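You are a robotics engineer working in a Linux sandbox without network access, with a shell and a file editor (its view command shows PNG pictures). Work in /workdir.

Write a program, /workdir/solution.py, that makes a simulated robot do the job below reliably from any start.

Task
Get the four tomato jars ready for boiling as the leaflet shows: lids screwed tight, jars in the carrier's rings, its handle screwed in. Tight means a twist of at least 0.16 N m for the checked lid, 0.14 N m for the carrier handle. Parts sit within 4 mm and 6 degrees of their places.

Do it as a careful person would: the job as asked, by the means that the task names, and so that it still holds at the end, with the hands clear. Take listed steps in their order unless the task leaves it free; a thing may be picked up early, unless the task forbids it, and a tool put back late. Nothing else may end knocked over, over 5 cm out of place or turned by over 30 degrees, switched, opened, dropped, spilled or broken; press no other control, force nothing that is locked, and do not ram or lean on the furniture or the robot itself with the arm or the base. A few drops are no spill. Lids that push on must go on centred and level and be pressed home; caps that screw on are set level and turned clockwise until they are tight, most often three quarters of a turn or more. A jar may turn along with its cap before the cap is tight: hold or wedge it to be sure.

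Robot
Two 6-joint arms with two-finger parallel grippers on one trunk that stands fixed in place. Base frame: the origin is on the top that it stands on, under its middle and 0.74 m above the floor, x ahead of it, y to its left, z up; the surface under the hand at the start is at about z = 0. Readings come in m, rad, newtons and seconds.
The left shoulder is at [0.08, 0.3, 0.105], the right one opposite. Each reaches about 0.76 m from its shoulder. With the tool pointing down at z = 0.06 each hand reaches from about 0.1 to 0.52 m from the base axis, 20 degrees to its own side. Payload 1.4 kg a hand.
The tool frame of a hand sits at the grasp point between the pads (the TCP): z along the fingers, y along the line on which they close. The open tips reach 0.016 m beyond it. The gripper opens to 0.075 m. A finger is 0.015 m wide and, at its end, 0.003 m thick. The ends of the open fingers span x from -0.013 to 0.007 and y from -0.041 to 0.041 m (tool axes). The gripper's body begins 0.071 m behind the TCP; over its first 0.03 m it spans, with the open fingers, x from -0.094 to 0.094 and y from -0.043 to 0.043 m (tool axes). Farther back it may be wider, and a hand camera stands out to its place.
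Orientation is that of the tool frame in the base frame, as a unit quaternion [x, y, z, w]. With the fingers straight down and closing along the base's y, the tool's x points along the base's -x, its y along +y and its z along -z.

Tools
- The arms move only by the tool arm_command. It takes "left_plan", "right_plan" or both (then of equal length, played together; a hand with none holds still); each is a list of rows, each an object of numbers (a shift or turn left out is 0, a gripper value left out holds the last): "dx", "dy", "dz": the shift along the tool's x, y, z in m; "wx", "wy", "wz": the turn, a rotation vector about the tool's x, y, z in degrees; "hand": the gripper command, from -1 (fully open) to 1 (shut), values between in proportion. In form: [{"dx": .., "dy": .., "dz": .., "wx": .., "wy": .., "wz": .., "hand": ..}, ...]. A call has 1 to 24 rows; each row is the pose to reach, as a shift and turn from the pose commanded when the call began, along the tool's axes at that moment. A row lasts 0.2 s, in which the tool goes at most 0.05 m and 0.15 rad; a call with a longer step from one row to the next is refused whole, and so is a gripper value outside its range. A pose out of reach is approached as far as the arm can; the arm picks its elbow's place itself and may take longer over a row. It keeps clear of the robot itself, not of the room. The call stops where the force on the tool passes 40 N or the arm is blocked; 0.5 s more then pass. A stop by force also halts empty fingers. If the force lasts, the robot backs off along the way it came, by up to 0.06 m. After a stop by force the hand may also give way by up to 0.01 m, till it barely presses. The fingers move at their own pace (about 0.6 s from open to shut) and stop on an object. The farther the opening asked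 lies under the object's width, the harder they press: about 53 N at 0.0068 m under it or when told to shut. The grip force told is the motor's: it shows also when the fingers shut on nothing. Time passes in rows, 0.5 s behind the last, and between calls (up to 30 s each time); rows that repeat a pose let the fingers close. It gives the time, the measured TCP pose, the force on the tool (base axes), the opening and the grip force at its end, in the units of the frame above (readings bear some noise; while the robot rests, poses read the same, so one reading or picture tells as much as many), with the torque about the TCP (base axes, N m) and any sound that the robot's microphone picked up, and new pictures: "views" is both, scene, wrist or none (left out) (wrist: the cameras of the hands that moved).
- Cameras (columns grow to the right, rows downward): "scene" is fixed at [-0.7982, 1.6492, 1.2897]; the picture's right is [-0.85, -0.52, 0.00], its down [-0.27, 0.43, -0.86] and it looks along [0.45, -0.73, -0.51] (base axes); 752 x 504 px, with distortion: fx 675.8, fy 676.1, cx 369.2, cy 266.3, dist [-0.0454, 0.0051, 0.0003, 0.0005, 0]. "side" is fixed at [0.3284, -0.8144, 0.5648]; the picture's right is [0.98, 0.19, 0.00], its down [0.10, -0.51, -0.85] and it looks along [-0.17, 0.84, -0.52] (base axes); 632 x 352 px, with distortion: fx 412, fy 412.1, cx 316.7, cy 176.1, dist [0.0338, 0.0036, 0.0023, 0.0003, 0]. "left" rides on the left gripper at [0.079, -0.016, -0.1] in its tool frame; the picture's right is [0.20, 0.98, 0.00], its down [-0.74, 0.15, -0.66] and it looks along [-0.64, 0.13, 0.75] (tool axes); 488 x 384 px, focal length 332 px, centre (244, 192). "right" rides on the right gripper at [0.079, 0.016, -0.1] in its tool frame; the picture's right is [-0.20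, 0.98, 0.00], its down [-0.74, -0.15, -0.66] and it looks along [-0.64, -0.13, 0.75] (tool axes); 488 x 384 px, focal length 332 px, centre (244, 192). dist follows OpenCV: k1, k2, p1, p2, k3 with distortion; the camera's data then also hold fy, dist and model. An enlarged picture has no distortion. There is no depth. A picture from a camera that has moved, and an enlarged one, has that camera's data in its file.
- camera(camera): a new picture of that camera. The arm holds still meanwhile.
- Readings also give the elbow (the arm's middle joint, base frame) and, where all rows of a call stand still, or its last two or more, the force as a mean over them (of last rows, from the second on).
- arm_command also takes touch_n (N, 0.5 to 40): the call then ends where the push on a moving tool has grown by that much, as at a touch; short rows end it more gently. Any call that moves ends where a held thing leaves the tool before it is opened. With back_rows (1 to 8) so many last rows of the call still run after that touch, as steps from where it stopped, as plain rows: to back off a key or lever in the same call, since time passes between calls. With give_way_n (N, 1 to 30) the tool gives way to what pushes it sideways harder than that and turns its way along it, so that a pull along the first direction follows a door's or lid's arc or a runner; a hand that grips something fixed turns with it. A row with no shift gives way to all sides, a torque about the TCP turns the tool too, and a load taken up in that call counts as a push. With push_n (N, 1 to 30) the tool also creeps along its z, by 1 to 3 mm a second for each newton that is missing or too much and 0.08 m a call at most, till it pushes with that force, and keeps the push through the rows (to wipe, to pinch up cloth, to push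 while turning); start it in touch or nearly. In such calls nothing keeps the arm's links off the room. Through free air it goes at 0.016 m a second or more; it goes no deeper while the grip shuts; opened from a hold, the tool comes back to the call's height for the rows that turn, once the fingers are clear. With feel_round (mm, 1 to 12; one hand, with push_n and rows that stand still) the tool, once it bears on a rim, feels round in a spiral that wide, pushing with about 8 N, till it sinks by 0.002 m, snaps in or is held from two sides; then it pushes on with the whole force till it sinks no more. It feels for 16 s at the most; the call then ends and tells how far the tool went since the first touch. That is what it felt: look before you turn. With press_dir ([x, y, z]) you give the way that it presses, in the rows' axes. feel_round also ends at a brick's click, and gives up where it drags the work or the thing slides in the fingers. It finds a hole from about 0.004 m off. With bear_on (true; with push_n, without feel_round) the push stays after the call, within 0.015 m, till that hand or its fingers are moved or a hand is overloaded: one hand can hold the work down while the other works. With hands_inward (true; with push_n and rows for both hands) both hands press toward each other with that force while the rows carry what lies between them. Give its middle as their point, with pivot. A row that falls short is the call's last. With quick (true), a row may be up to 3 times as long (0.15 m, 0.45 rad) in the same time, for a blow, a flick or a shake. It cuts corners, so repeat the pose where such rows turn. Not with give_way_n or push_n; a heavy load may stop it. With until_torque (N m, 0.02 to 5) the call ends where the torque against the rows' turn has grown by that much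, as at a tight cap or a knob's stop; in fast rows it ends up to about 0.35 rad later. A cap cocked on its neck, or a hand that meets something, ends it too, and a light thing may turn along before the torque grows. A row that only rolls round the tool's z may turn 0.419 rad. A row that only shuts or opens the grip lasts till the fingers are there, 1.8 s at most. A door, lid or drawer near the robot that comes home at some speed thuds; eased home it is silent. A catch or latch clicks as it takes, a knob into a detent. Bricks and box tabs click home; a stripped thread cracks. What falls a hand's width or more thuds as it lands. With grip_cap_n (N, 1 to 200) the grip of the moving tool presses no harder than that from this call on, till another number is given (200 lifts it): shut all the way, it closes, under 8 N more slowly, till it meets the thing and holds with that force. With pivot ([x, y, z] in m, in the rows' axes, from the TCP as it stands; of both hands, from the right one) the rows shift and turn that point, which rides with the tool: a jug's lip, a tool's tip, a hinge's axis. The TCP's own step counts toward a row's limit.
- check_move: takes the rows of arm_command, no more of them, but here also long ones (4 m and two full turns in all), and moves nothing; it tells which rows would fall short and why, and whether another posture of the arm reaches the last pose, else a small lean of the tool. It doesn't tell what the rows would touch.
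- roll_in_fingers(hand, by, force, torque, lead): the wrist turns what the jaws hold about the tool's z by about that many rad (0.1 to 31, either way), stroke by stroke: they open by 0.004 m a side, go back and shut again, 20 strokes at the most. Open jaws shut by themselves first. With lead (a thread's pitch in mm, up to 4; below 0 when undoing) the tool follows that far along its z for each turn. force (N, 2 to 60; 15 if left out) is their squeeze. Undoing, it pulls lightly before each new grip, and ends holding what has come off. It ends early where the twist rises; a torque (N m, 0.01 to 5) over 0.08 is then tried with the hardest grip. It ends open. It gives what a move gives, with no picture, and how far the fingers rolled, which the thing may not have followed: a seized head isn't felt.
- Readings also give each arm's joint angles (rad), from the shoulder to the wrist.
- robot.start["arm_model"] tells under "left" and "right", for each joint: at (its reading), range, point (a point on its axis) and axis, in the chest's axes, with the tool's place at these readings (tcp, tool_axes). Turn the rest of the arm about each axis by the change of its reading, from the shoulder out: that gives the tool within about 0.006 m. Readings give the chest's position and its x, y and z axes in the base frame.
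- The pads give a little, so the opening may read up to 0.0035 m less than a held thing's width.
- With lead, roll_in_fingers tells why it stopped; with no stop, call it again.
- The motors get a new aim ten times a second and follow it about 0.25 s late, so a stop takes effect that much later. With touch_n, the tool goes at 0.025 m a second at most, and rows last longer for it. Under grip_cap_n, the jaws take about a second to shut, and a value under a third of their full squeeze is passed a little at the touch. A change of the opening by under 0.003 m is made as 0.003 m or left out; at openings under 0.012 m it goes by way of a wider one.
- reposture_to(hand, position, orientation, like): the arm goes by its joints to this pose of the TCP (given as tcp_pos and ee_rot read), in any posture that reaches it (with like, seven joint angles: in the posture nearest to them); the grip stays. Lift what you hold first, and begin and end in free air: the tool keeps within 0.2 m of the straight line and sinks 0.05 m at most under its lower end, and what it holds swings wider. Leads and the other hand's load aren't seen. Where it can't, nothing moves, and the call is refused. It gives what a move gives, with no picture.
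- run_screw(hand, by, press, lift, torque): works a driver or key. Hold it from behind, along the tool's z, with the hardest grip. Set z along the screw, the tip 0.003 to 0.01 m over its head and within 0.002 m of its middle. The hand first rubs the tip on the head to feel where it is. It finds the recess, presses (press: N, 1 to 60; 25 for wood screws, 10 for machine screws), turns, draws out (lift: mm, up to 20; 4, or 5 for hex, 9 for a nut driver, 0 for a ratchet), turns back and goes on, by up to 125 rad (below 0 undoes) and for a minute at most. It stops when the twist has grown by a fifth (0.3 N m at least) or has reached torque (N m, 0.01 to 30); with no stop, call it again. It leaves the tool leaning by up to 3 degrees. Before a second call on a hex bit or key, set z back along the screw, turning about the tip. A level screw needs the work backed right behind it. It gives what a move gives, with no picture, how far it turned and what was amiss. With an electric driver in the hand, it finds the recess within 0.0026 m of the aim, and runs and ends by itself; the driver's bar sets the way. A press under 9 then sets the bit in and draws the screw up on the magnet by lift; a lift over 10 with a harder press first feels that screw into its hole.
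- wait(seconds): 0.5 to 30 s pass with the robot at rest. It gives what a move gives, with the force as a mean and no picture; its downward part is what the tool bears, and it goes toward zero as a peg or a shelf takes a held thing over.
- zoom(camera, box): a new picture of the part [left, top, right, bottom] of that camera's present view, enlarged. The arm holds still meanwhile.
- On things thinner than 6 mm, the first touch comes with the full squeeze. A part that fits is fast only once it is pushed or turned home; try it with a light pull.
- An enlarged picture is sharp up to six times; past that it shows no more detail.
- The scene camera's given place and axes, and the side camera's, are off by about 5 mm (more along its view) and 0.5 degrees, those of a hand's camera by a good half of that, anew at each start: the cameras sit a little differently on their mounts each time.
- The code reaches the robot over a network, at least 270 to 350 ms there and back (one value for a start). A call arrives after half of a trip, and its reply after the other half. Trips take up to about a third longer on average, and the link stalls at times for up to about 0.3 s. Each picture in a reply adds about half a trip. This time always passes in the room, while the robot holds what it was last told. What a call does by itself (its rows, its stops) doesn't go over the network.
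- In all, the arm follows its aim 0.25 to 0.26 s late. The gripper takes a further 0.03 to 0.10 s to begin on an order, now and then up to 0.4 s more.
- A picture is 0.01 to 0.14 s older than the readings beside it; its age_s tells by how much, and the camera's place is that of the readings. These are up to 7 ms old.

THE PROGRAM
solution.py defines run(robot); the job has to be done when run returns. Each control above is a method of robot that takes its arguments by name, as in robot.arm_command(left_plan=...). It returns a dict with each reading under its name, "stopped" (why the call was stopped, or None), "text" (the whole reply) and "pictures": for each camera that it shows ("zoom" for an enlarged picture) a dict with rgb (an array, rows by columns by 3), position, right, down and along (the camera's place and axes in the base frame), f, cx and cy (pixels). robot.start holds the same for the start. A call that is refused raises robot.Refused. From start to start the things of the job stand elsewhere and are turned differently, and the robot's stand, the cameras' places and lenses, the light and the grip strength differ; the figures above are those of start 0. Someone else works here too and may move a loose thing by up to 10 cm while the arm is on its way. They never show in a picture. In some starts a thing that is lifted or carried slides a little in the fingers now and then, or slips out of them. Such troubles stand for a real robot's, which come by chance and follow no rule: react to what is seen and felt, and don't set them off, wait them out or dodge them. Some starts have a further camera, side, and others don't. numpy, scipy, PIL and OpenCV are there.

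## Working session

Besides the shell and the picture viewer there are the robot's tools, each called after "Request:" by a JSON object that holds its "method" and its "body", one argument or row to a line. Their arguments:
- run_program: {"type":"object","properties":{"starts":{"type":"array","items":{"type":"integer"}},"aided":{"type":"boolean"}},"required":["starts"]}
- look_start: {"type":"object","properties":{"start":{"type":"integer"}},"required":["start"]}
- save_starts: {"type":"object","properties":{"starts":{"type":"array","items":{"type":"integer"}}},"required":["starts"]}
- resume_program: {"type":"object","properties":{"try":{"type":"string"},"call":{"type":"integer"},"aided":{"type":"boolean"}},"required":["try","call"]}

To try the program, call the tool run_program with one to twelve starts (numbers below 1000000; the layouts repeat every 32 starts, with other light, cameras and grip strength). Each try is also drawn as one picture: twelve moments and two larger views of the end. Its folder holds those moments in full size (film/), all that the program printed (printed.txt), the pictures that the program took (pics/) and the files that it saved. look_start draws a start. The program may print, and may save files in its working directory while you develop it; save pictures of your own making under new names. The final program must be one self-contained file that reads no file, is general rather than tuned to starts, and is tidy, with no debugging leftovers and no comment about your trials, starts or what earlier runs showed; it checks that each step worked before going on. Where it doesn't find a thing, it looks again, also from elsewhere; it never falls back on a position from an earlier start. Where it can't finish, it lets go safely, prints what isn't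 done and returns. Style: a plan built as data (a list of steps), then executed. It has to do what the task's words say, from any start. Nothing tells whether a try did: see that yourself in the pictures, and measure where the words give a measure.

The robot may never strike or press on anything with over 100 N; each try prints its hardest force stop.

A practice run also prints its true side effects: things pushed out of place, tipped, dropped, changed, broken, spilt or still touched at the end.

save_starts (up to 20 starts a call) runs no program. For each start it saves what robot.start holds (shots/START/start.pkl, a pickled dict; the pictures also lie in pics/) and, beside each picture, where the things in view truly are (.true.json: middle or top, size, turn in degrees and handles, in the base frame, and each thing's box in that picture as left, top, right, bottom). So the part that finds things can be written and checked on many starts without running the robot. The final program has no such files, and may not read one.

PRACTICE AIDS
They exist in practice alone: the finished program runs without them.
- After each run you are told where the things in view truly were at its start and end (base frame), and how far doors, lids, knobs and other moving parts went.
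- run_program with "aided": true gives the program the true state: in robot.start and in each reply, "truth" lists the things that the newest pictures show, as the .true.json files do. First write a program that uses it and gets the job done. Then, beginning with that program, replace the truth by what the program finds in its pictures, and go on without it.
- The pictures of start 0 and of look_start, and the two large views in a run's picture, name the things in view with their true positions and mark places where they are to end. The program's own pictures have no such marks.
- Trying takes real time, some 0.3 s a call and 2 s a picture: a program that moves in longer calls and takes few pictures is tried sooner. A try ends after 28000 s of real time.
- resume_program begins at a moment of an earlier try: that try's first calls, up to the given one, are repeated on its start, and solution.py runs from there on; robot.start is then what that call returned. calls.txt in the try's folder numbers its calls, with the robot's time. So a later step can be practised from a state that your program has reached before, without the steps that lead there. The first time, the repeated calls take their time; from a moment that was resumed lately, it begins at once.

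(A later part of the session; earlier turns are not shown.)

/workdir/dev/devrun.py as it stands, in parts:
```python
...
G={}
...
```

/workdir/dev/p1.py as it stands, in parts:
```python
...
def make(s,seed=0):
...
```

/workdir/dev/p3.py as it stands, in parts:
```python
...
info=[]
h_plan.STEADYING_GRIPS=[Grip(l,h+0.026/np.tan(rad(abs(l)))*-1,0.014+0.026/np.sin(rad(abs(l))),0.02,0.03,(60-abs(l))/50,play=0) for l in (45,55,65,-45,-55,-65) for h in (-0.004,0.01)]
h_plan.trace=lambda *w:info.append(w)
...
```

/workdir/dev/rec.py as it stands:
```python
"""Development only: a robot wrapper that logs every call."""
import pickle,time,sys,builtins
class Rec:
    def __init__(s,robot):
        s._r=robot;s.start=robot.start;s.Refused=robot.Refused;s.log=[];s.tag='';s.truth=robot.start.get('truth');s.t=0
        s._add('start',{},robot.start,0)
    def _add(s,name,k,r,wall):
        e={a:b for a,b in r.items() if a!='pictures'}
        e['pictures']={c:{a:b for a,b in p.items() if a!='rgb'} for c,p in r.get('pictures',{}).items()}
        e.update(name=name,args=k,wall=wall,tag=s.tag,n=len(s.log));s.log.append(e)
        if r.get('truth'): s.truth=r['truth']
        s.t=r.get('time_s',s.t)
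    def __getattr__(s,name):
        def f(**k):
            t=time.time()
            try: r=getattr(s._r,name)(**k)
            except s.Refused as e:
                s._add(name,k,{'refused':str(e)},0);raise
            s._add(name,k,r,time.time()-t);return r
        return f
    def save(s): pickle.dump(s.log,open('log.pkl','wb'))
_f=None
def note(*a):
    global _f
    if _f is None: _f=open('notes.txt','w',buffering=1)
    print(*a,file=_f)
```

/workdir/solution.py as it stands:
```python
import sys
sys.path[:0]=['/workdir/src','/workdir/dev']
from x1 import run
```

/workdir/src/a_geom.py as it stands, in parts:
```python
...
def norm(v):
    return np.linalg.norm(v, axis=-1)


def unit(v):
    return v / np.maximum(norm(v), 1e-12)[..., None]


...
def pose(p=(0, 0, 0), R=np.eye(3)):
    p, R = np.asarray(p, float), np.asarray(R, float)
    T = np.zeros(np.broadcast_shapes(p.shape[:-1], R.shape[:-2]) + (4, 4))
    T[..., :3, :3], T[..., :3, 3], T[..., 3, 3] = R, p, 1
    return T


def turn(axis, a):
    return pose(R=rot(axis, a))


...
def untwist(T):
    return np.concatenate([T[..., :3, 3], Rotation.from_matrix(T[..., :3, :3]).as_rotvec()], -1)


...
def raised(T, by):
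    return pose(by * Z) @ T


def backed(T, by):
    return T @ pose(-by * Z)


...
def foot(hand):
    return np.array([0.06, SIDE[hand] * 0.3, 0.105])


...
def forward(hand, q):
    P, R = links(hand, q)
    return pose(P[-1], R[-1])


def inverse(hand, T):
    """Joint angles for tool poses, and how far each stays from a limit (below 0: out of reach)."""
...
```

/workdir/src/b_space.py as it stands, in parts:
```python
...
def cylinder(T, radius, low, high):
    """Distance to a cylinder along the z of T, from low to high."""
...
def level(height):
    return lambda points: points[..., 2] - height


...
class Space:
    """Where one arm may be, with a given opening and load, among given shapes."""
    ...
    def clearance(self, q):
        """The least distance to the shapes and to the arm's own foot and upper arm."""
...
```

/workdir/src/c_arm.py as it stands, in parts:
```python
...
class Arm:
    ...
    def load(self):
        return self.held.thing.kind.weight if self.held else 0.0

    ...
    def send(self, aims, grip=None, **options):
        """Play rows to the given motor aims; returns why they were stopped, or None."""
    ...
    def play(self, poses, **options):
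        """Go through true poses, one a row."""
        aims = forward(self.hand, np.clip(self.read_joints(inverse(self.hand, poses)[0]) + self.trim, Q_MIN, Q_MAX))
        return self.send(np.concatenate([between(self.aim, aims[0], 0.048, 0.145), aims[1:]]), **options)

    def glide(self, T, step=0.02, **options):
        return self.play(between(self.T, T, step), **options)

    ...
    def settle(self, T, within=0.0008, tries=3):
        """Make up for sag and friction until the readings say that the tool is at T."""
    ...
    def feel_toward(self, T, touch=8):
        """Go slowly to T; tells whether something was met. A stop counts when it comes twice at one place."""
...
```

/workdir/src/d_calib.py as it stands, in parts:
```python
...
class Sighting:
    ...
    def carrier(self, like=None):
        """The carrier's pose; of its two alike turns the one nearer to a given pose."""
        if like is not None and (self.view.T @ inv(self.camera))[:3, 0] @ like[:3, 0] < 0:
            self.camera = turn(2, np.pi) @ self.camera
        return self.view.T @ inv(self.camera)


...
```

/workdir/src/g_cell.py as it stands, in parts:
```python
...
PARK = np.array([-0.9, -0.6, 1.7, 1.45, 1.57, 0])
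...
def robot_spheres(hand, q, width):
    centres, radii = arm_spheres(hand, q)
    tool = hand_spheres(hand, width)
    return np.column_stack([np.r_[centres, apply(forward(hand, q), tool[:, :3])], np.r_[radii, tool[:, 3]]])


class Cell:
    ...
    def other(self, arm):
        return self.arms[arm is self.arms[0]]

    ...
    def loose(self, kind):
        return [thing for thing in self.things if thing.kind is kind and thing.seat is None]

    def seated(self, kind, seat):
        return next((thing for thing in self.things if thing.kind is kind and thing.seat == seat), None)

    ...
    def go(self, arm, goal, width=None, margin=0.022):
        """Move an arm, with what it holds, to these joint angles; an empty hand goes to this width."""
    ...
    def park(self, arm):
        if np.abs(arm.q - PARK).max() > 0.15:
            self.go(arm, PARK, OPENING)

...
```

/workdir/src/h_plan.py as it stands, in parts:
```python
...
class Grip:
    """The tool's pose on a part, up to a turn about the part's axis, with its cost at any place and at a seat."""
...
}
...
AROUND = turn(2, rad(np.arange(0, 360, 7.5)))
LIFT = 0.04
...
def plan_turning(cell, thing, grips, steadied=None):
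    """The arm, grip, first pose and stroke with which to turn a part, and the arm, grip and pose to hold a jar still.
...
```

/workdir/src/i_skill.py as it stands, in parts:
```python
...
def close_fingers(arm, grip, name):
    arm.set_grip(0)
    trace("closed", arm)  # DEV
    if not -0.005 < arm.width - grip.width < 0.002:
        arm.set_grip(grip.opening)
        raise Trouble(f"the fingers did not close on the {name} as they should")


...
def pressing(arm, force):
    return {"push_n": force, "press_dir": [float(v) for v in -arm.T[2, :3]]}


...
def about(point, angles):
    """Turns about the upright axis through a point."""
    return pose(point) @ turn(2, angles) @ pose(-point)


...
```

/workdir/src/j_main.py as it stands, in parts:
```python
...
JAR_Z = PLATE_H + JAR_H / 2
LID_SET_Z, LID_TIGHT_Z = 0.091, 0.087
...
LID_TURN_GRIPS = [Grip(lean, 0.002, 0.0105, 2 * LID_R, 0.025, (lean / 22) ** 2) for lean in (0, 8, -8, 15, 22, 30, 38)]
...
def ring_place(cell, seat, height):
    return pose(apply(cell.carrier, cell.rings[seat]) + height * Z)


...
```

Request:
{"method": "resume_program", "body": {
  "try": "015_start15",
  "call": 466,
  "aided": true
}}

```text
start 15: the program ran to its end; ended at 1053 s after 69 calls; force stops 0; side effects: bm lid3 is still touched; picture: runs/016_start15/film.png
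truly, at the start (base frame, m): jar carrier middle [0.285, 0.069, 0.016], turned 99.0 degrees; tomato jar middle [0.221, 0.398, 0.051], turned 19.0 degrees; tomato jar middle [0.275, 0.229, 0.051], turned 128.0 degrees; tomato jar middle [0.219, 0.307, 0.051], turned -3.0 degrees; tomato jar middle [0.419, 0.262, 0.051], turned 124.0 degrees; checked lid middle [0.306, -0.192, 0.016], turned -81.0 degrees; checked lid middle [0.231, -0.184, 0.016], turned 176.0 degrees; checked lid middle [0.42, -0.101, 0.016], turned 12.0 degrees; checked lid middle [0.444, -0.243, 0.016], turned 9.0 degrees; carrier handle middle [0.368, -0.229, 0.019], turned -146.0 degrees; jar board middle [0.3, 0.327, 0.005], turned -83.0 degrees; lid board middle [0.346, -0.162, 0.011], turned -93.0 degrees; trivet base middle [0.575, 0.417, 0.011], turned -90.0 degrees; preserves leaflet middle [0.595, 0.077, 0.133], turned -90.0 degrees
truly, at the end (base frame, m): jar carrier middle [0.286, 0.068, 0.016], turned 99.0 degrees; tomato jar middle [0.234, 0.103, 0.054], turned 94.0 degrees; tomato jar middle [0.331, 0.034, 0.05], turned -95.0 degrees; tomato jar middle [0.319, 0.116, 0.05], turned 11.0 degrees; tomato jar middle [0.262, 0.016, 0.057], turned -124.0 degrees; checked lid middle [0.319, 0.116, 0.087], turned -1.0 degrees; checked lid middle [0.277, 0.006, 0.089], turned -177.0 degrees; checked lid middle [0.331, 0.034, 0.087], turned 167.0 degrees; checked lid middle [0.227, 0.106, 0.09], turned 21.0 degrees; carrier handle middle [0.368, -0.229, 0.019], turned -146.0 degrees; jar board middle [0.3, 0.327, 0.005], turned -83.0 degrees; lid board middle [0.346, -0.162, 0.011], turned -93.0 degrees; preserves leaflet middle [0.595, 0.077, 0.133], turned -90.0 degrees
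seat 0 left 30 [ 0.8 -0.6  0. ] -0.3403456132057594
pressed rel0 jar0 t0 lid[0. 0. 0.] car[0. 0.]0 F[ 2.9 -0.7 27.7] M-0.03  
0 rel1 jar15 t0 lid[-2.  1.  0.] car[-1.  0.]0 F[ 4.3 -1.4 31.4] M0.18  
3 rel0 jar34 t0 lid[-2.  2.  0.] car[-1.  0.]0 F[ 2.  -3.4 33.6] M0.18  
6 rel0 jar52 t0 lid[0. 3. 0.] car[-1.  0.]0 F[-0.7 -2.2 31.8] M0.21  
9 rel0 jar69 t0 lid[2. 3. 0.] car[0. 0.]0 F[-2.4 -2.6 31.5] M0.16  
12 rel1 jar85 t0 lid[2. 2. 0.] car[0. 0.]0 F[-5.8 -0.6 30.9] M0.19  
end rel1 jar39 t3 lid[5. 2. 1.] car[0. 0.]0 F[-3.2  1.4 -1.3] M0.03  
seat 1 left 30 [ 0.8 -0.6  0. ] 0.22566184996730934
pressed rel0 jar0 t0 lid[0. 0. 0.] car[0. 0.]0 F[ 3.2 -2.9 29.8] M0.00  
0 rel0 jar14 t0 lid[0. 0. 0.] car[0. 0.]0 F[ 2.  -3.9 31.7] M0.20  
3 rel0 jar30 t0 lid[1. 1. 0.] car[0. 0.]0 F[-0.2 -4.6 31.6] M0.20  
6 rel1 jar45 t0 lid[3. 1. 0.] car[0. 0.]0 F[-2.4 -2.9 34.1] M0.25  
9 rel2 jar61 t0 lid[4. 1. 0.] car[0. 0.]0 F[-7.1 -1.5 30.1] M0.19  
12 rel6 jar73 t1 lid[5. 0. 0.] car[0. 0.]0 F[-10.4  -0.7  31.7] M0.33  
end rel4 jar75 t18 lid[ 16. -16.   4.] car[0. 0.]1 F[-3.5  1.2 -1.1] M0.12  
seat 2 left 20 [-0.6 -0.8 -0. ] 0.2352911816274739
pressed rel0 jar0 t0 lid[0. 0. 0.] car[0. 0.]0 F[ 2.8  3.5 20.5] M0.00  
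0 rel0 jar16 t0 lid[-1. -4.  0.] car[0. 0.]0 F[ 0.7  3.7 21.2] M0.16  
3 rel0 jar34 t0 lid[-2. -4.  0.] car[0. 0.]0 F[ 1.8  3.6 23.3] M0.15  
6 rel-1 jar52 t0 lid[-1. -4.  0.] car[0. 0.]0 F[ 2.   2.9 19.4] M0.23  
9 rel0 jar69 t1 lid[-2. -4.  0.] car[0. 0.]0 F[ 4.2  2.1 20.8] M0.19  
12 rel-1 jar86 t1 lid[-2. -5.  0.] car[0. 0.]0 F[ 6.   4.  22.7] M0.14  
end rel-1 jar83 t4 lid[-2. -8.  2.] car[0. 0.]0 F[-1.9  1.8 -3.5] M0.03  
seat 3 left 12 [-0.8  0.6  0. ] -0.07294213161044331
pressed rel0 jar0 t0 lid[0. 0. 0.] car[0. 0.]0 F[ 3.5 -2.6 17.4] M0.00  
0 rel1 jar15 t0 lid[0. 0. 0.] car[0. 0.]0 F[ 0.5 -0.5 14.9] M0.10  
3 rel1 jar34 t0 lid[0. 0. 0.] car[0. 0.]0 F[ 2.9 -4.4 13. ] M0.09  
6 rel1 jar51 t1 lid[0. 0. 0.] car[0. 0.]0 F[ 3.2 -4.  14.2] M0.11  
9 rel1 jar68 t2 lid[-1.  2.  1.] car[0. 0.]0 F[ 2.6 -5.2 13.3] M0.09  
12 rel1 jar86 t2 lid[-1.  3.  1.] car[0. 0.]0 F[ 2.9 -4.  13.4] M0.11  
end rel0 jar83 t11 lid[-10.   4.   3.] car[0. 0.]0 F[-1.4  0.7 -2.2] M0.01  
t 1053 cpu 2
```

```bash
cd /workdir/src; python3 - <<'E'
s=open('h_plan.py').read()
a=s.index('STEADYING_GRIPS = ');b=s.index('AROUND = turn')
s=s[:a]+'''# The tips of the nearly shut fingers against the side of a jar.
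BRACES = [Grip(lean, height - 0.032 / np.tan(rad(abs(lean))), TIP + 0.032 / np.sin(rad(abs(lean))), 0.02, 0.03,
               (65 - abs(lean)) / 50 + 20 * (height + 0.006), play=0)
          for lean in (45, 55, 65, -45, -55, -65) for height in (-0.006, 0.006)]
'''+s[b:]
s=s.replace('STEADYING_GRIPS','BRACES')
open('h_plan.py','w').write(s)
E
cd ../dev; cat > x1.py <<'E'
from devrun import *
def truth(r,p):
    T=r.truth;l=min((x for x in T if x['name']=='checked lid'),key=lambda x:norm(x['centre']-p));j=min((x for x in T if x['name']=='tomato jar'),key=lambda x:norm(np.array(x['centre'])[:2]-p[:2]));c=[x for x in T if x['name']=='jar carrier'][0]
    return l,j,c
@runner
def run(cell):
    r=G['robot']
    for seat in range(4):
        lid=cell.seated(LID,seat);(arm,grip,first,length),(helper,brace,B)=plan_turning(cell,lid,LID_TURN_GRIPS,cell.seated(JAR,seat))
        for a in cell.arms: cell.park(a)
        r.camera(camera='scene');l0,j0,c0=truth(r,lid.at)
        def show(tag,a):
            l,j,c=truth(r,lid.at);print(tag,f"rel{(l0['yaw']-j0['yaw']-l['yaw']+j['yaw']+90)%360-90:.0f} jar{(j0['yaw']-j['yaw']+90)%360-90:.0f} t{j['tilt']} lid{(np.array(l['centre'])-l0['centre'])*1e3} car{(np.array(c['centre'])-c0['centre'])[:2]*1e3}{c['yaw']-c0['yaw']:.0f} F{a.force} M{a.torque[2]:.2f} h{(helper.T-B)[:3,3]@inward*1e3:.1f}",(a.reply['stopped'] or '')[25:70],[l for l in a.reply['text'].split('\n') if 'sound' in l or 'short' in l])
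        inward=unit((lid.at-B[:3,3])*[1,1,0]);off=pose(-0.005*inward)@B
        print('seat',seat,arm.hand,np.degrees(length),inward)
        cell.go(helper,inverse(helper.hand,backed(off,brace.back))[0],brace.opening);helper.settle(backed(off,brace.back),0.002);helper.feel_toward(off,6);helper.settle(off,0.0015)
        cell.go(arm,inverse(arm.hand,backed(first,grip.back))[0],grip.opening);arm.settle(backed(first,grip.back),0.002);arm.feel_toward(first,9);arm.settle(first,0.001);close_fingers(arm,grip,'lid')
        arm.send(np.array([arm.aim]*7),bear_on=True,**pressing(arm,25));show('pressed',arm)
        helper.send(np.array([helper.aim]*7),bear_on=True,push_n=[8,8,12,6][seat],press_dir=[float(v) for v in inward@helper.T[:3,:3]]);show('braced',helper)
        if seat==0: r.camera(camera='side')
        start=arm.T;a=0
        while a<length-0.1:
            A=np.r_[a+0.07,a+0.14,a+0.14,a+0.14,a+0.14];a+=0.14
            s=arm.play(pose((arm.T-start)[2,3]*Z)@about(lid.at,-A)@start,bear_on=True,**pressing(arm,25));show(f'{np.degrees(a):.0f}',arm)
            if s or arm.torque[2]>[0.36,0.45,0.6,0.36][seat]: break
        helper.glide(pose(-0.012*inward)@B,0.01);show('unbraced',helper)
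        arm.send(raised(arm.aim,0.005)[None],grip=1-2*(grip.width+0.011)/OPENING);arm.aim=arm.read;arm.glide(backed(arm.T,0.03));show('end',arm)
        cell.park(arm);helper.glide(backed(helper.T,0.03))
E
```

```text
(no output)
```

Request:
{"method": "resume_program", "body": {
  "try": "015_start15",
  "call": 466,
  "aided": true
}}

```text
start 15: the program ran to its end; ended at 1123 s after 76 calls; force stops 0; side effects: none; picture: runs/017_start15/film.png
truly, at the start (base frame, m): jar carrier middle [0.285, 0.069, 0.016], turned 99.0 degrees; tomato jar middle [0.221, 0.398, 0.051], turned 19.0 degrees; tomato jar middle [0.275, 0.229, 0.051], turned 128.0 degrees; tomato jar middle [0.219, 0.307, 0.051], turned -3.0 degrees; tomato jar middle [0.419, 0.262, 0.051], turned 124.0 degrees; checked lid middle [0.306, -0.192, 0.016], turned -81.0 degrees; checked lid middle [0.231, -0.184, 0.016], turned 176.0 degrees; checked lid middle [0.42, -0.101, 0.016], turned 12.0 degrees; checked lid middle [0.444, -0.243, 0.016], turned 9.0 degrees; carrier handle middle [0.368, -0.229, 0.019], turned -146.0 degrees; jar board middle [0.3, 0.327, 0.005], turned -83.0 degrees; lid board middle [0.346, -0.162, 0.011], turned -93.0 degrees; trivet base middle [0.575, 0.417, 0.011], turned -90.0 degrees; preserves leaflet middle [0.595, 0.077, 0.133], turned -90.0 degrees
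truly, at the end (base frame, m): jar carrier middle [0.284, 0.069, 0.016], turned 98.0 degrees; tomato jar middle [0.237, 0.105, 0.05], turned 176.0 degrees; tomato jar middle [0.329, 0.035, 0.05], turned -96.0 degrees; tomato jar middle [0.318, 0.113, 0.05], turned 70.0 degrees; tomato jar middle [0.251, 0.022, 0.05], turned -98.0 degrees; checked lid middle [0.318, 0.113, 0.087], turned 58.0 degrees; checked lid middle [0.251, 0.022, 0.087], turned -159.0 degrees; checked lid middle [0.329, 0.035, 0.087], turned 160.0 degrees; checked lid middle [0.237, 0.105, 0.087], turned 103.0 degrees; carrier handle middle [0.368, -0.229, 0.019], turned -146.0 degrees; jar board middle [0.3, 0.327, 0.005], turned -83.0 degrees; preserves leaflet middle [0.595, 0.077, 0.133], turned -90.0 degrees; lid board middle [0.346, -0.162, 0.011], turned -93.0 degrees; trivet base middle [0.575, 0.417, 0.011], turned -90.0 degrees
seat 0 left 56.25 [-0.3  1.   0. ]
pressed rel0 jar0 t0 lid[0. 0. 0.] car[0. 0.]0 F[ 0.2  4.3 23. ] M-0.02 h-4.5  []
braced rel0 jar0 t0 lid[0. 0. 0.] car[0. 0.]0 F[ 5.4 -8.9 -1.2] M0.08 h1.4  []
8 rel1 jar6 t0 lid[-1.  2.  0.] car[-1.  0.]0 F[ 1.1  6.6 24.3] M0.14 h1.4  []
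16 rel1 jar15 t0 lid[-1.  2.  0.] car[-1.  0.]0 F[ 1.7  5.7 26.2] M0.20 h1.4  []
24 rel1 jar23 t0 lid[-1.  3.  0.] car[-1.  0.]0 F[ 1.5  6.3 25.9] M0.20 h1.4  []
32 rel0 jar32 t0 lid[-1.  3.  0.] car[-1.  0.]0 F[ 1.7  5.9 24.2] M0.15 h1.4  []
40 rel0 jar40 t0 lid[-1.  3.  0.] car[-1.  0.]0 F[ 1.8  6.7 25.9] M0.18 h1.4  []
48 rel1 jar47 t0 lid[-1.  4.  0.] car[-1.  0.]0 F[ 1.8  5.5 25.7] M0.22 h1.4  []
56 rel6 jar49 t0 lid[-1.  4.  0.] car[-1.  0.]0 F[ 2.   6.3 24.9] M0.29 h1.4  []
unbraced rel7 jar49 t0 lid[-1.  3.  0.] car[-1.  0.]0 F[-2.3  0.4 -0.1] M-0.05 h-3.1  []
end rel6 jar50 t0 lid[0. 1. 0.] car[-1.  0.]0 F[-6.2  4.6 -2.3] M0.01 h-3.1  []
seat 1 left 61.87499999999999 [-0.7  0.7  0. ]
pressed rel0 jar0 t0 lid[1. 0. 0.] car[0. 0.]0 F[-0.2 -1.1 26.1] M-0.02 h-5.7  []
braced rel0 jar0 t0 lid[0. 1. 0.] car[0. 0.]0 F[10.2 -7.  -0.8] M0.04 h4.3  []
8 rel1 jar5 t0 lid[0. 1. 0.] car[0. 0.]0 F[-3.4 -2.8 27.5] M0.24 h4.3  []
16 rel6 jar9 t0 lid[0. 1. 0.] car[0. 0.]0 F[-3.7 -1.4 25.4] M0.33 h4.3  []
24 rel6 jar18 t0 lid[0. 0. 0.] car[0. 0.]0 F[-5.9 -0.8 24.6] M0.17 h4.3  []
32 rel6 jar25 t0 lid[0. 1. 0.] car[0. 0.]0 F[-6.4 -1.3 25.7] M0.16 h4.3  []
40 rel8 jar30 t0 lid[0. 1. 0.] car[0. 0.]0 F[-7.3  0.2 25.6] M0.27 h4.3  []
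48 rel11 jar36 t0 lid[0. 1. 0.] car[0. 0.]0 F[-8.8  0.4 25.7] M0.27 h4.3  []
56 rel11 jar44 t0 lid[1. 1. 0.] car[0. 0.]0 F[-6.6  1.8 25.9] M0.12 h4.3  []
unbraced rel11 jar45 t0 lid[3. 0. 0.] car[0. 0.]0 F[-4.6 -2.1  1. ] M0.07 h-1.5  []
end rel11 jar46 t0 lid[ 3. -3.  0.] car[0. 0.]0 F[-0.3 -0.7 -2. ] M0.02 h-1.5  []
seat 2 right 56.25 [-0.4 -0.9  0. ]
run
    cell.go(arm,inverse(arm.hand,backed(first,grip.back))[0],grip.opening);arm.settle(backed(first,grip.back),0.002);arm.feel_toward(first,9);arm.settle(first,0.001);close_fingers(arm,grip,'lid')
                                                                                                                                                                      ~~~~~~~~~~~~~^^^^^^^^^^^^^^^^
  File "/workdir/src/i_skill.py", line 33, in close_fingers
    raise Trouble(f"the fingers did not close on the {name} as they should")
c_arm.Trouble: the fingers did not close on the lid as they should

t 1123 cpu 7
```

```bash
cd /workdir/dev; cat > lg.py <<'E'
import pickle,sys,numpy as np
np.set_printoptions(precision=1,suppress=True,linewidth=250)
L=pickle.load(open(f"/workdir/runs/{sys.argv[1].replace('_','_start')}/log.pkl",'rb'))
for e in eval('L[%s]'%sys.argv[2]):
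    a=e['args'];h='left' if 'left_plan' in a else 'right'
    if e['name']!='arm_command': print(e['n'],e['name']);continue
    if 'refused' in e: print(e['n'],e['refused']);continue
    t=' | '.join(l for l in e['text'].split('\n') if not l.startswith(('left_','right_','time_s','chest','truth','right joints','left joints')))[:260]
    r=a[h+'_plan'];print(e['n'],h[0],len(r),np.array([r[-1][k]*m for k,m in zip(('dx','dy','dz','wx','wy','wz'),(1e3,)*3+(1,)*3)]),r[0].get('hand',''),[k for k in a if 'plan' not in k and k!='press_dir'],np.array(e[h+'_tcp_pos'])*1e3,e[h+'_force'],e[h+'_torque'][2],e[h+'_width'],t)
E
python3 lg.py 017_15 -14: ; ls ../runs/017_start15/pics
```

```text
63 r 22 [ 322.1  442.9  -34.   -69.5    1.7 -117.2] -0.8666666666666669 [] [ 165.1 -412.6  264.6] [0.3, 0.0, 1.0] -0.01 0.0697 right hand out of reach, approached as far as the arm can: row 1 (row 1: joint 4 at its end (1 is at the shoulder); short by 0.007 m and 0.035 rad)
64 r 7 [-54.5 176.7 176.9 -27.6   7.6 -46.2]  [] [ 383.5 -404.6  131.2] [-5.5, 1.8, -3.3] -0.07 0.0697 
65 r 2 [-70.4  -7.1 -41.7   0.5 -11.9  -9.8]  [] [ 433.5 -412.9  197.3] [-4.1, 2.2, -4.0] -0.02 0.0697 
66 r 1 [-0.5  0.9  0.1 -0.3 -0.2  0.1]  [] [ 434.  -411.9  197.3] [2.3, -2.0, 2.1] -0.05 0.0697 
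67 r 24 [ 339.3 -148.5 -343.9   42.1   -2.2   49.4]  ['touch_n'] [   2.7 -652.9  294.5] [-0.9, -4.5, 5.5] -0.04 0.0697 
68 r 24 [ -9.5 130.   26.9 -10.7   0.7 -12.2]  ['touch_n'] [ 120.2 -594.7  269.3] [-1.0, -0.3, 0.2] -0.02 0.0697 
69 r 24 [-31.  120.3  49.8 -10.7   0.7 -12.2]  ['touch_n'] [ 234.1 -531.9  240.4] [-1.6, -2.1, 2.4] 0.08 0.0697 
70 r 24 [-49.3  98.8  69.  -10.5   0.7 -12.4]  ['touch_n'] [ 341.8 -469.2  208.5] [1.3, -2.1, 3.0] 0.0 0.0697 
71 r 24 [-62.8  70.   81.5 -10.1   0.5 -12.6]  ['touch_n'] [ 445.5 -408.1  175.4] [-2.1, -0.2, 0.5] 0.01 0.0697 
72 r 1 [-0.3  0.4  0.1 -0.2 -0.1 -0.2]  [] [ 445.8 -407.4  175.5] [-0.6, -0.3, 1.6] -0.04 0.0697 
73 r 1 [ 0.2 -0.5 -0.   0.1  0.1 -0.2]  [] [ 446.1 -407.4  175.7] [0.6, -0.9, 1.6] 0.02 0.0697 
74 r 1 [ 0.1 -0.3 -0.   0.1  0.  -0. ]  [] [ 445.7 -407.9  174.3] [3.7, -0.9, 2.2] -0.04 0.0697 
75 r 1 [-0.  0. -0.  0. -0.  0.] 1.0 [] [ 446.2 -407.6  175.1] [0.1, 0.0, -0.2] 0.02 0.0 
76 r 1 [-0.  0. -0.  0. -0.  0.] -0.8666666666666669 [] [ 446.1 -407.7  175.1] [-0.9, -0.8, -1.2] 0.01 0.0697 
523_scene.json
523_scene.png
538_side.json
538_side.png
553_scene.json
553_scene.png
582_scene.json
582_scene.png
```

```bash
cd /workdir/dev; python3 lg.py 017_15 46:64 | cut -c1-420; python3 - <<'E'
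import pickle,glob,collections,re
c=collections.Counter()
for f in glob.glob('/workdir/runs/01[45]_*/log.pkl'):
    for e in pickle.load(open(f,'rb')):
        if e['name']=='arm_command' and 'text' in e:
            for l in e['text'].split('\n'):
                if not l.startswith(('left_','right_','time_s','chest','truth','right joints','left joints')): c[re.sub(r'[-\d.]+','#',l)[:200]]+=1
for k,v in c.most_common(20): print(v,k)
E
```

```text
46 l 5 [-0.6  2.1  0.1 -0.1 -0.4 10.2]  ['bear_on', 'push_n'] [248.7  27.7  94.2] [-3.7, -1.4, 25.4] 0.33 0.0522 
47 l 5 [ 0.   2.4  0.1 -0.4 -0.1  8.5]  ['bear_on', 'push_n'] [248.8  26.8  93.3] [-5.9, -0.8, 24.6] 0.17 0.0522 
48 l 5 [ 1.2  2.3  0.1 -0.7  0.   7.5]  ['bear_on', 'push_n'] [249.8  28.1  92.4] [-6.4, -1.3, 25.7] 0.16 0.0522 
49 l 5 [ 0.1  3.3  0.1 -0.2  0.1  8.1]  ['bear_on', 'push_n'] [250.6  26.6  92. ] [-7.3, 0.2, 25.6] 0.27 0.0522 
50 l 5 [ 0.8  2.2  0.1 -0.7  0.1  8.9]  ['bear_on', 'push_n'] [251.1  26.1  91.8] [-8.8, 0.4, 25.7] 0.27 0.052 
51 l 5 [ 1.1  2.1  0.1 -0.3  0.2  7.9]  ['bear_on', 'push_n'] [251.7  26.2  91.3] [-6.6, 1.8, 25.9] 0.12 0.052 
52 r 2 [ -5.6  -0.3 -16.1   0.3   1.8   1. ]  [] [285.8  -8.2  77.7] [-4.6, -2.1, 1.0] 0.07 0.0205 
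53 l 1 [-0.1  0.1 -5.  -0.   0.  -0. ] -0.7333333333333334 [] [256.3  21.3  87.3] [-3.9, 5.1, 0.2] 0.04 0.0649 
54 l 2 [ -0.2   0.2 -30.    0.   -0.   -0. ]  [] [260.   15.1 116.7] [-0.3, -0.7, -2.0] 0.02 0.0651 
55 l 24 [  33.5 -371.4 -135.9  -34.2   13.4 -169.1] -1.0 [] [228.8 393.8 231.8] [0.0, 1.8, 2.0] -0.06 0.075 
56 l 7 [ 43.5  37.3 -36.9 -14.6  -7.4 -44.7] -1.0 [] [171.6 423.8 252. ] [0.4, 0.2, 2.9] -0.08 0.075 
57 r 2 [ 10.    0.9 -23.8   0.2   1.    0.8]  [] [297.3 -17.9 101.3] [-4.8, -0.3, 0.8] -0.05 0.0205 
58 r 17 [  32.9 -380.5 -235.4   -2.9  -89.5    5.4] -1.0 [] [ 161.8 -412.8  264.8] [-0.7, -0.1, 0.5] 0.03 0.0747 
59 camera
60 l 15 [ 161.6 -292.   104.7    2.3   88.4  -18.8] 0.4666666666666667 [] [352.2 176.8  86. ] [-1.0, -0.2, 0.1] -0.07 0.0202 
61 l 1 [ 0.1  5.6 -2.3  0.1 -0.1 -1.4]  [] [347.6 180.1  87.2] [4.2, 0.3, -1.1] 0.0 0.0202 
62 l 6 [-0.5  0.4 29.9 -0.   0.   0. ]  ['touch_n'] [337.4 157.4  70.1] [-2.6, 0.6, 0.1] -0.02 0.0202 
63 r 22 [ 322.1  442.9  -34.   -69.5    1.7 -117.2] -0.8666666666666669 [] [ 165.1 -412.6  264.6] [0.3, 0.0, 1.0] -0.01 0.0697 right hand out of reach, approached as far as the arm can: row 1 (row 1: joint 4 at its end (1 is at the shoulder); short by 0.007 m and 0.035 rad)
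1177 stops so far: #, the hardest at # N
59 stopped in row # (right hand): the force on the tool changed by as much as was asked; the commanded pose now lies on the row's line, as far along as the tool got
57 stopped in row # (left hand): the force on the tool changed by as much as was asked; the commanded pose now lies on the row's line, as far along as the tool got
47 stopped in row # (left hand): the torque grew by the amount asked; the commanded pose is now the measured one
13 left hand out of reach, approached as far as the arm can: row # (row #: the arm would meet the other arm; short by # m and # rad)
10 the right tool went since the first touch: [#, #, #]
9 stopped in row # (right hand): the torque grew by the amount asked; the commanded pose is now the measured one
4 stopped in row # (right hand): the force on the tool passed its limit at # N (the readings are from after the stop); the commanded pose is now the measured one
4 left hand out of reach, approached as far as the arm can: row # (row #: the arm would meet the robot's body; short by # m and # rad)
3 heard: thud
2 stopped in row # (left hand): the force on the tool passed its limit at # N (the readings are from after the stop); the commanded pose is now the measured one
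2 stopped in row # (right hand): it sank and bears again, or is held from two sides; the commanded pose is now the measured one
2 stopped in row # (left hand): the held thing left the tool; the commanded pose is now the measured one
2 left hand out of reach, approached as far as the arm can: row # (row #: joint # at its end (# is at the shoulder); short by # m and # rad)
1 the left tool went since the first touch: [#, #, #]
1 right hand out of reach, approached as far as the arm can: row # (row #: the arm would meet the robot's body; short by # m and # rad)
1 stopped in row # (right hand): the held thing left the tool; the commanded pose is now the measured one
```

View /workdir/runs/017_start15/pics/538_side.png

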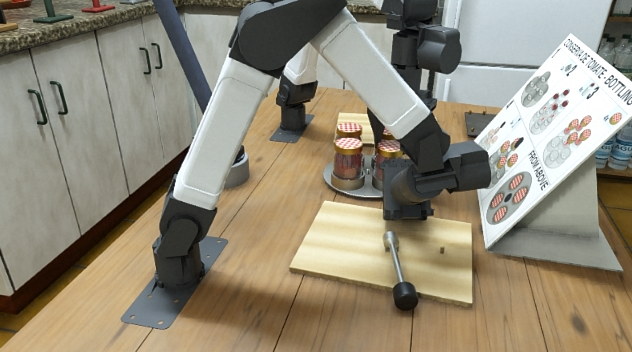

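```bash
cd /workdir/dev; cat > p3.py <<'E'
from p1 import *
import h_plan
def lean(g): return f"{np.degrees(np.arctan2(g.T[0,2],-g.T[2,2])):.0f}"
info=[]
h_plan.trace=lambda *w:info.append(w)
out_=float(sys.argv[2])
h_plan.BRACES=[Grip(l,h-out_/np.tan(rad(abs(l))),TIP+out_/np.sin(rad(abs(l))),2*JAR_R,0.03,(65-abs(l))/50+20*(h+0.008),play=0.008) for l in (45,52,59,66,-45,-52,-59,-66) for h in (-0.008,0.002)]
TG=[Grip(l,0.002,0.0115,2*LID_R,0.025,(l/30)**2,play=0.012) for l in (0,8,-8,15,22,30,38,45)]
for s in eval(sys.argv[1]):
    c=make(s,0);t0=time.time();out=[]
    for k,j in enumerate(c.loose(JAR)): j.T=ring_place(c,k,JAR_Z);j.seat=k
    for k,l in enumerate(sorted(c.loose(LID),key=lambda t:norm(t.at-c.carrier[:3,3]))):
        l.T=ring_place(c,k,LID_TIGHT_Z);l.seat=k
        (a,g,T,ln),h=plan_turning(c,l,TG,c.seated(JAR,k))
        out.append(f"{a.hand[0]}{lean(g)}:{np.degrees(ln):.0f}/"+(f"{lean(h[1])}({info[-1][1]:.1f})" if h else f"NONE{info[-1][2]-1}"))
    print(s,*out,'%.0fs'%(time.time()-t0),flush=True)
E
python3 p3.py "[0,7,8,10,16,19,20,24,25,31]" 0.012 > /tmp/a & python3 p3.py "[0,7,8,10,16,19,20,24,25,31]" 0.019 > /tmp/b; wait; paste /tmp/a /tmp/b
```

```text
0 l38:45/-52(5.2) r38:73/-59(4.1) r-8:51/-59(3.4) l0:45/-59(3.7) 12s	0 l38:56/-52(4.5) r38:84/-59(3.8) r-8:51/-59(3.4) l0:62/-59(2.7) 12s
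7 l38:45/-52(5.3) l45:62/-52(5.1) r0:124/NONE44 r-8:56/-59(3.2) 10s	7 l38:56/-52(4.6) l45:84/-52(4.4) r0:124/NONE44 r-8:56/-59(3.1) 10s
8 l0:124/NONE36 r38:45/-52(5.2) l-8:51/-59(3.4) r45:62/-52(5.1) 10s	8 l0:124/NONE42 r38:56/-52(4.6) l0:51/-59(3.2) r45:84/-52(4.4) 10s
10 l38:45/-52(5.2) r-8:45/-59(3.6) r38:45/-52(5.3) l-8:56/-59(3.2) 11s	10 l38:56/-52(4.5) r0:51/-59(3.1) r38:56/-52(4.6) l0:62/-59(2.7) 11s
16 l8:124/NONE53 r38:28/-52(7.8) l-8:62/-59(3.0) r45:62/-52(5.1) 8s	16 l38:56/-52(4.8) r38:34/-52(6.7) l0:62/-59(2.8) r45:84/-52(4.4) 8s
19 l45:34/-45(8.2) r38:73/-59(5.0) l45:79/-52(5.2) r45:62/-52(5.1) 10s	19 l45:56/-45(6.6) r38:56/-52(4.5) l45:84/-52(4.8) r-8:39/-52(4.3) 9s
20 l45:68/-52(5.5) l45:62/-52(5.1) r-8:45/-59(4.0) r0:124/NONE91 9s	20 l38:56/-52(5.2) l45:84/-52(4.4) r-8:51/-59(3.9) l30:45/-59(4.8) 9s
24 l38:73/-59(4.9) r38:45/-52(5.2) r38:39/-59(6.1) r38:73/-59(4.7) 8s	24 l38:56/-52(4.7) r38:56/-52(4.5) r38:45/-59(5.4) r45:84/-52(4.4) 7s
25 l38:45/-52(5.5) r38:73/-59(4.4) l-8:51/-59(4.0) r45:62/-52(5.2) 10s	25 l38:56/-52(5.2) r38:90/-59(4.3) l-8:39/-52(4.2) r38:56/-52(4.5) 9s
31 l45:28/-45(8.9) r38:45/-52(5.2) r-8:45/-59(3.6) l-8:56/-59(3.2) 10s	31 r15:124/NONE28 r38:56/-52(4.5) r0:56/-59(2.9) l0:62/-59(2.7) 9s
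```

```bash
cd /workdir/dev; python3 - <<'E'
import pickle,glob,re,numpy as np
np.set_printoptions(precision=2,suppress=True,linewidth=250)
for f in sorted(glob.glob('/workdir/runs/01[345]_*/log.pkl')):
    for e in pickle.load(open(f,'rb')):
        if 'out of reach' in e.get('text',''):
            h='left' if 'left_plan' in e['args'] else 'right';l=[l for l in e['text'].split('\n') if 'out of reach' in l][0]
            print(f[14:25],e['n'],h,len(e['args'][h+'_plan']),l[l.index(': row'):][:110],np.array(e[h+'_joint angles'])[[0,1,3,4,5,6]])
E
grep -n "TROUBLE\|plan jar\|STEP stand" ../runs/015_start14/notes.txt | cut -c1-200 | head -24
```

```text
015_start14 135 right 4 : row 1 (row 1: the arm would meet the robot's body; short by 0.013 m and 0.0 rad) [ 1.98 -0.23  2.71  0.62  2.42 -1.57]
015_start14 876 left 7 : row 4 (row 4: the arm would meet the robot's body; short by 0.004 m and 0.0 rad) [1.42 0.79 1.04 1.14 1.72 0.84]
015_start14 877 left 1 : row 1 (row 1: the arm would meet the robot's body; short by 0.02 m and 0.0 rad) [1.42 0.79 1.04 1.14 1.72 0.84]
015_start14 878 left 1 : row 1 (row 1: the arm would meet the robot's body; short by 0.021 m and 0.035 rad) [1.42 0.79 1.04 1.14 1.72 0.84]
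015_start14 882 left 24 : row 1 (row 1: joint 4 at its end (1 is at the shoulder); short by 0.012 m and 0.0 rad) [1.42 0.89 0.57 1.52 1.72 0.85]
015_start14 883 left 24 : row 1 (row 1: joint 4 at its end (1 is at the shoulder); short by 0.036 m and 0.087 rad) [1.43 0.91 0.53 1.54 1.72 0.85]
015_start14 884 left 11 : row 4 (row 4: the arm would meet the robot's body; short by 0.043 m and 0.052 rad) [1.5  0.44 1.37 1.32 1.71 0.96]
015_start14 886 left 24 : row 1 (row 1: the arm would meet the other arm; short by 0.005 m and 0.0 rad) [1.52 0.55 1.17 1.35 1.72 0.95]
015_start14 887 left 4 : row 1 (row 1: the arm would meet the other arm; short by 0.038 m and 0.105 rad) [1.52 0.55 1.17 1.35 1.72 0.95]
015_start14 889 left 24 : row 1 (row 1: the arm would meet the other arm; short by 0.047 m and 0.087 rad) [1.52 0.55 1.17 1.35 1.72 0.95]
015_start14 892 left 24 : row 5 (row 5: the arm would meet the other arm; short by 0.027 m and 0.087 rad) [1.27 0.62 0.47 1.51 1.3  1.28]
015_start14 895 left 24 : row 3 (row 3: the arm would meet the other arm; short by 0.021 m and 0.087 rad) [1.24 0.43 0.96 1.19 1.3  1.37]
015_start14 898 left 18 : row 5 (row 5: the arm would meet the other arm; short by 0.043 m and 0.14 rad) [1.37 0.38 1.13 1.05 1.33 1.37]
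015_start14 900 left 20 : row 1 (row 1: the arm would meet the other arm; short by 0.033 m and 0.14 rad) [1.37 0.38 1.13 1.05 1.33 1.37]
015_start14 902 left 17 : row 1 (row 1: the arm would meet the other arm; short by 0.038 m and 0.14 rad) [1.37 0.38 1.13 1.05 1.33 1.37]
015_start14 904 left 16 : row 1 (row 1: the arm would meet the other arm; short by 0.039 m and 0.14 rad) [1.37 0.38 1.13 1.05 1.33 1.37]
015_start14 906 left 17 : row 1 (row 1: the arm would meet the other arm; short by 0.027 m and 0.122 rad) [1.37 0.38 1.13 1.05 1.33 1.37]
015_start14 908 left 13 : row 1 (row 1: the arm would meet the other arm; short by 0.038 m and 0.122 rad) [1.37 0.38 1.13 1.05 1.33 1.37]
015_start14 910 left 24 : row 1 (row 1: the arm would meet the other arm; short by 0.032 m and 0.14 rad) [1.37 0.38 1.13 1.05 1.33 1.37]
015_start14 927 left 24 : row 2 (row 2: the arm would meet the other arm; short by 0.049 m and 0.122 rad) [1.46 0.39 1.05 1.21 1.32 1.39]
18: 210.0 c109 v49 STEP stand jar 1 in its ring
20: 233.6 c114 v51 plan jar[253 134  30] t90 h-119 err[ 1.  -2.6  2.3] tt90 ty152 3.02 right 12 [ 145 -102   41] [   0    0 1000]
27: 277.8 c135 v53 TROUBLE stand jar 1 in its ring found no free way for the right arm
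28: 282.1 c137 v53 TROUBLE draw the right arm back found no free way for the right arm
43: 422.9 c207 v84 STEP stand jar 1 in its ring
45: 431.2 c211 v86 plan jar[388 233  53] t0 h-176 err[-0.3 -0.7  1.8] tt0 ty113 0.31 left 1 None
54: 468.2 c232 v90 STEP stand jar 2 in its ring
57: 485.3 c239 v93 plan jar[ 159 -101   43] t0 h84 err[-0.2 -1.1  2. ] tt0 ty-35 0.06 right 0 None
61: 499.6 c245 v94 TROUBLE stand jar 2 in its ring the jar slipped out of the fingers
83: 739.0 c368 v148 STEP stand jar 2 in its ring
86: 757.8 c374 v151 plan jar[226 -82  29] t91 h13 err[ 0.  -1.3  1.4] tt90 ty-77 4.83 left 16 [145  73  28] [ 500 -866    0]
94: 811.4 c400 v155 plan jar[135  61  22] t86 h-60 err[ 2.3 -6.9 -6.5] tt90 ty-152 2.81 right 12 [120 -77  41] [   0    0 1000]
97: 844.5 c408 v158 plan jar[134  64  31] t90 h-63 err[ 1.4 -3.7  3.1] tt90 ty-152 2.56 right 12 [120 -52  41] [   0    0 1000]
106: 895.8 c434 v163 plan jar[114 -46  44] t3 h-51 err[-2.   0.3  2.8] tt0 ty120 0.06 right 0 None
115: 935.2 c457 v167 STEP stand jar 3 in its ring
118: 952.0 c464 v170 plan jar[260 254  53] t0 h-168 err[-0.1 -1.4  2. ] tt0 ty37 0.15 left 0 None
127: 985.9 c482 v174 STEP stand jar 4 in its ring
129: 994.6 c486 v176 plan jar[255 371  54] t0 h-131 err[0.  0.2 2.5] tt0 ty6 0.55 left 0 None
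133:1009.3 c493 v177 TROUBLE stand jar 4 in its ring the jar slipped out of the fingers
142:1117.1 c552 v203 STEP stand jar 4 in its ring
144:1123.5 c556 v205 plan jar[277 314  53] t0 h171 err[ 0.3 -1.3  1.7] tt0 ty4 0.54 left 0 None
243:1631.2 c801 v230 TROUBLE set lid 4 on its jar the right arm has no room for the lid
255:1777.2 c879 v258 TROUBLE set lid 4 on its jar the fingers met something on their way to the lid
```

```bash
cd /workdir/dev; python3 - <<'E'
from p1 import *
import pickle
L=pickle.load(open('/workdir/runs/015_start14/log.pkl','rb'))
for n in (135,876,884,886,892,895,898,927):
    e=L[n];S={h:robot_spheres(h,np.array(e[h+'_joint angles'])[[0,1,3,4,5,6]],e[h+'_width']) for h in SIDE};h='left' if 'left_plan' in e['args'] else 'right'
    A=S[h];D=[m(A[:,:3])-A[:,3] for m in MAST];B=S[OTHER[h]];DD=norm(A[:,None,:3]-B[:,:3])-A[:,3:]-B[:,3];m=np.unravel_index(DD.argmin(),DD.shape)
    print(n,h,e[h+'_tcp_pos'],[(round(d.min()*1e3),int(d.argmin())) for d in D],round(DD.min()*1e3),m,A[D[1].argmin()])
E
python3 lg.py 015_14 131:137 | cut -c1-200; sed -n 20,28p ../runs/015_start14/notes.txt | cut -c1-200
```

```text
135 right [0.1364, -0.0891, 0.0548] [(23, 56), (18, 0)] 252 (np.int64(0), np.int64(12)) [-0.03 -0.1   0.13  0.04]
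876 left [0.125, -0.1685, 0.0433] [(65, 73), (71, 73)] 36 (np.int64(0), np.int64(9)) [ 0.03 -0.12  0.13  0.02]
884 left [0.0734, -0.0634, 0.1018] [(41, 13), (-24, 73)] 38 (np.int64(0), np.int64(11)) [-0.02 -0.03  0.2   0.02]
886 left [0.0702, -0.101, 0.1068] [(57, 13), (5, 73)] 15 (np.int64(0), np.int64(11)) [-0.03 -0.06  0.2   0.02]
892 left [0.1169, -0.171, 0.2885] [(171, 9), (116, 73)] 37 (np.int64(73), np.int64(3)) [ 0.04 -0.12  0.39  0.02]
895 left [0.131, -0.1747, 0.2533] [(187, 8), (127, 73)] 32 (np.int64(73), np.int64(3)) [ 0.06 -0.13  0.36  0.02]
898 left [0.0727, -0.1827, 0.2313] [(159, 13), (87, 73)] 6 (np.int64(73), np.int64(12)) [ 0.   -0.13  0.34  0.02]
927 left [0.0271, -0.1606, 0.24] [(143, 13), (57, 73)] 35 (np.int64(56), np.int64(11)) [-0.04 -0.11  0.35  0.02]
131 r 1 [-0.9  1.1 -0.2 -0.3 -0.3 -0.2]  [] [135.1 -91.6  66. ] [-1.0, 2.2, -3.2] -0.05 0.0554 
132 r 7 [-22.6  -0.3  20.7  -0.   -0.   -0. ]  ['touch_n'] [136.4 -91.8  54.2] [1.1, -0.7, -1.3] 0.03 0.0554 stopped in row 5 (right hand): the force on the tool changed by as much as was asked; the c
133 r 4 [-15.8   0.6  11.1  -0.3  -1.2  -0.1]  ['touch_n'] [137.8 -91.4  53.4] [-0.8, -0.8, -3.3] -0.01 0.0554 stopped in row 2 (right hand): the force on the tool changed by as much as was asked; the
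134 r 1 [ 0.  0. -0. -0.  0.  0.] -0.9200000000000004 [] [136.5 -88.8  54.4] [2.1, -0.9, 0.5] -0.08 0.0723 
135 r 4 [ -4.5   2.7 -53.8  -1.2  -0.6  -1.1]  [] [136.4 -89.1  54.8] [2.2, 1.3, -3.9] -0.01 0.0723 right hand out of reach, approached as far as the arm can: row 1 (row 1: the arm would meet the robo
136 r 1 [ 0.  0.  0. -0.  0. -0.] -1.0 [] [135.8 -87.4  55.5] [1.8, 0.2, -2.0] -0.02 0.0749 
 233.6 c114 v51 plan jar[253 134  30] t90 h-119 err[ 1.  -2.6  2.3] tt90 ty152 3.02 right 12 [ 145 -102   41] [   0    0 1000]
 245.7 c116 v52 last look jar[253 134  28] t93 h-119 err[ 1.1 -3.2 -0.3] tt90 ty152 True
 253.6 c121 v52 at grip r[249.3 125.7  25.6] F[-0.7 -1.5  0.8] M-0.04 w72.0 g0 off[0.7 0.9 0.4] 0.3deg
 255.4 c122 v52 closed r[248.2 125.2  25.6] F[1.9 2.7 1.5] M0.02 w55.4 g56
 263.8 c125 v53 in hand jar[ 142 -103  154] t2 h20 err[ 1.1 -2.3 -0.6] tt1 ty-19 False [-0.  0.  0.  0. -0.  0.]
 272.4 c131 v53 hover r[ 146.7 -100.2   63.6] F[-1.   2.2 -3.2] M-0.05 w55.4 g55 off[0.3 1.2 0.5] 0.5deg
 275.5 c133 v53 down r[149.5 -99.9  51.2] F[-0.8 -0.8 -3.3] M-0.01 w55.4 g56 off[3.1 1.5 0.2] 1.8deg True
 277.8 c135 v53 TROUBLE stand jar 1 in its ring found no free way for the right arm
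 282.1 c137 v53 TROUBLE draw the right arm back found no free way for the right arm
```

```bash
cd /workdir/dev; cat > x2.py <<'E'
from devrun import *
import re
def rows(arm,Q):
    st=untwist(inv(arm.aim)@forward(arm.hand,Q))*np.r_[np.ones(3),np.full(3,np.degrees(1))]
    return [dict(zip(("dx","dy","dz","wx","wy","wz"),map(float,s))) for s in st]
def body(h,q):
    S=robot_spheres(h,q,OPENING);return min((m(S[:,:3])-S[:,3]).min() for m in MAST+[cylinder(pose(foot(OTHER[h])),0.04,-0.1,0.04)])
def mutual(h,q,qo):
    A,B=robot_spheres(h,q,OPENING),robot_spheres(OTHER[h],qo,OPENING);return (norm(A[:,None,:3]-B[:,:3])-A[:,3:]-B[:,3]).min()
@runner
def run(cell):
    r=G['robot'];rng=np.random.default_rng(int(os.getcwd().split('start')[-1]));out=[]
    def tool(h,p,maxlean):
        while True:
            T=pose(p())@turn(2,rng.uniform(0,6.3))@turn(1,np.pi-rng.uniform(-maxlean,maxlean))@turn(0,rng.uniform(-.3,.3))
            q,s=inverse(h,T)
            if s>0.08 and Space(cell.arms[h=='right'],[level(0)]).clearance(q)[0]>0.005: return q
    while len(out)<330:
        kind=len(out)%3;arm=cell.arms[rng.integers(2)];h=arm.hand;o=cell.other(arm);qo=PARK
        if kind==0: q=tool(h,lambda:rng.uniform([-.05,-.25,.03],[.2,.25,.35]),1.4);f=lambda q:min(body(h,q),mutual(h,q,qo))
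        elif kind==1: q=tool(h,lambda:rng.uniform([-.05,-.35,.03],[.3,.35,.35]),1.2);f=lambda q:min(body(h,q)+.03,mutual(h,q,qo))
        else:
            c=rng.uniform([.22,-.1,.05],[.4,.1,.05]);qo=tool(o.hand,lambda:c+rng.uniform(-.03,.03,3)+[0,0,.02],1.1);q=tool(h,lambda:c+rng.uniform(-.02,.02,3)+[0,0,.045],.8);f=lambda q:mutual(h,q,qo)
        if f(q)>0: continue
        q0=HOME-[0,.35,0,0,0,0];u=np.linspace(0,1,101);P=q0+(q-q0)*u[:,None];c=np.array([f(p) for p in P]);a,b=np.argmax(c<.07),np.argmax(c<-.005)
        if a<3 or b<=a: continue
        U=np.r_[0,0,0,np.linspace(0,u[a],5)[1:],np.linspace(u[a],u[b],18)[1:]];Q=q0+(q-q0)*U[:,None];Qo=HOME+(qo-HOME)*np.minimum(np.arange(1,25)/4,1)[:,None]
        if (inverse(h,forward(h,Q))[1]<.03).any(): continue
        try: t=r.check_move(**{h+'_plan':rows(arm,Q),o.hand+'_plan':rows(o,Qo)})['text']
        except r.Refused as e: t='REFUSED '+str(e)
        out.append((kind,h,Q,qo,t))
        if len(out)<4: print(t[:300])
    pickle.dump(out,open('probe.pkl','wb'))
E
sed -i 's/x1/x2/' ../solution.py
```

```text
(no output)
```

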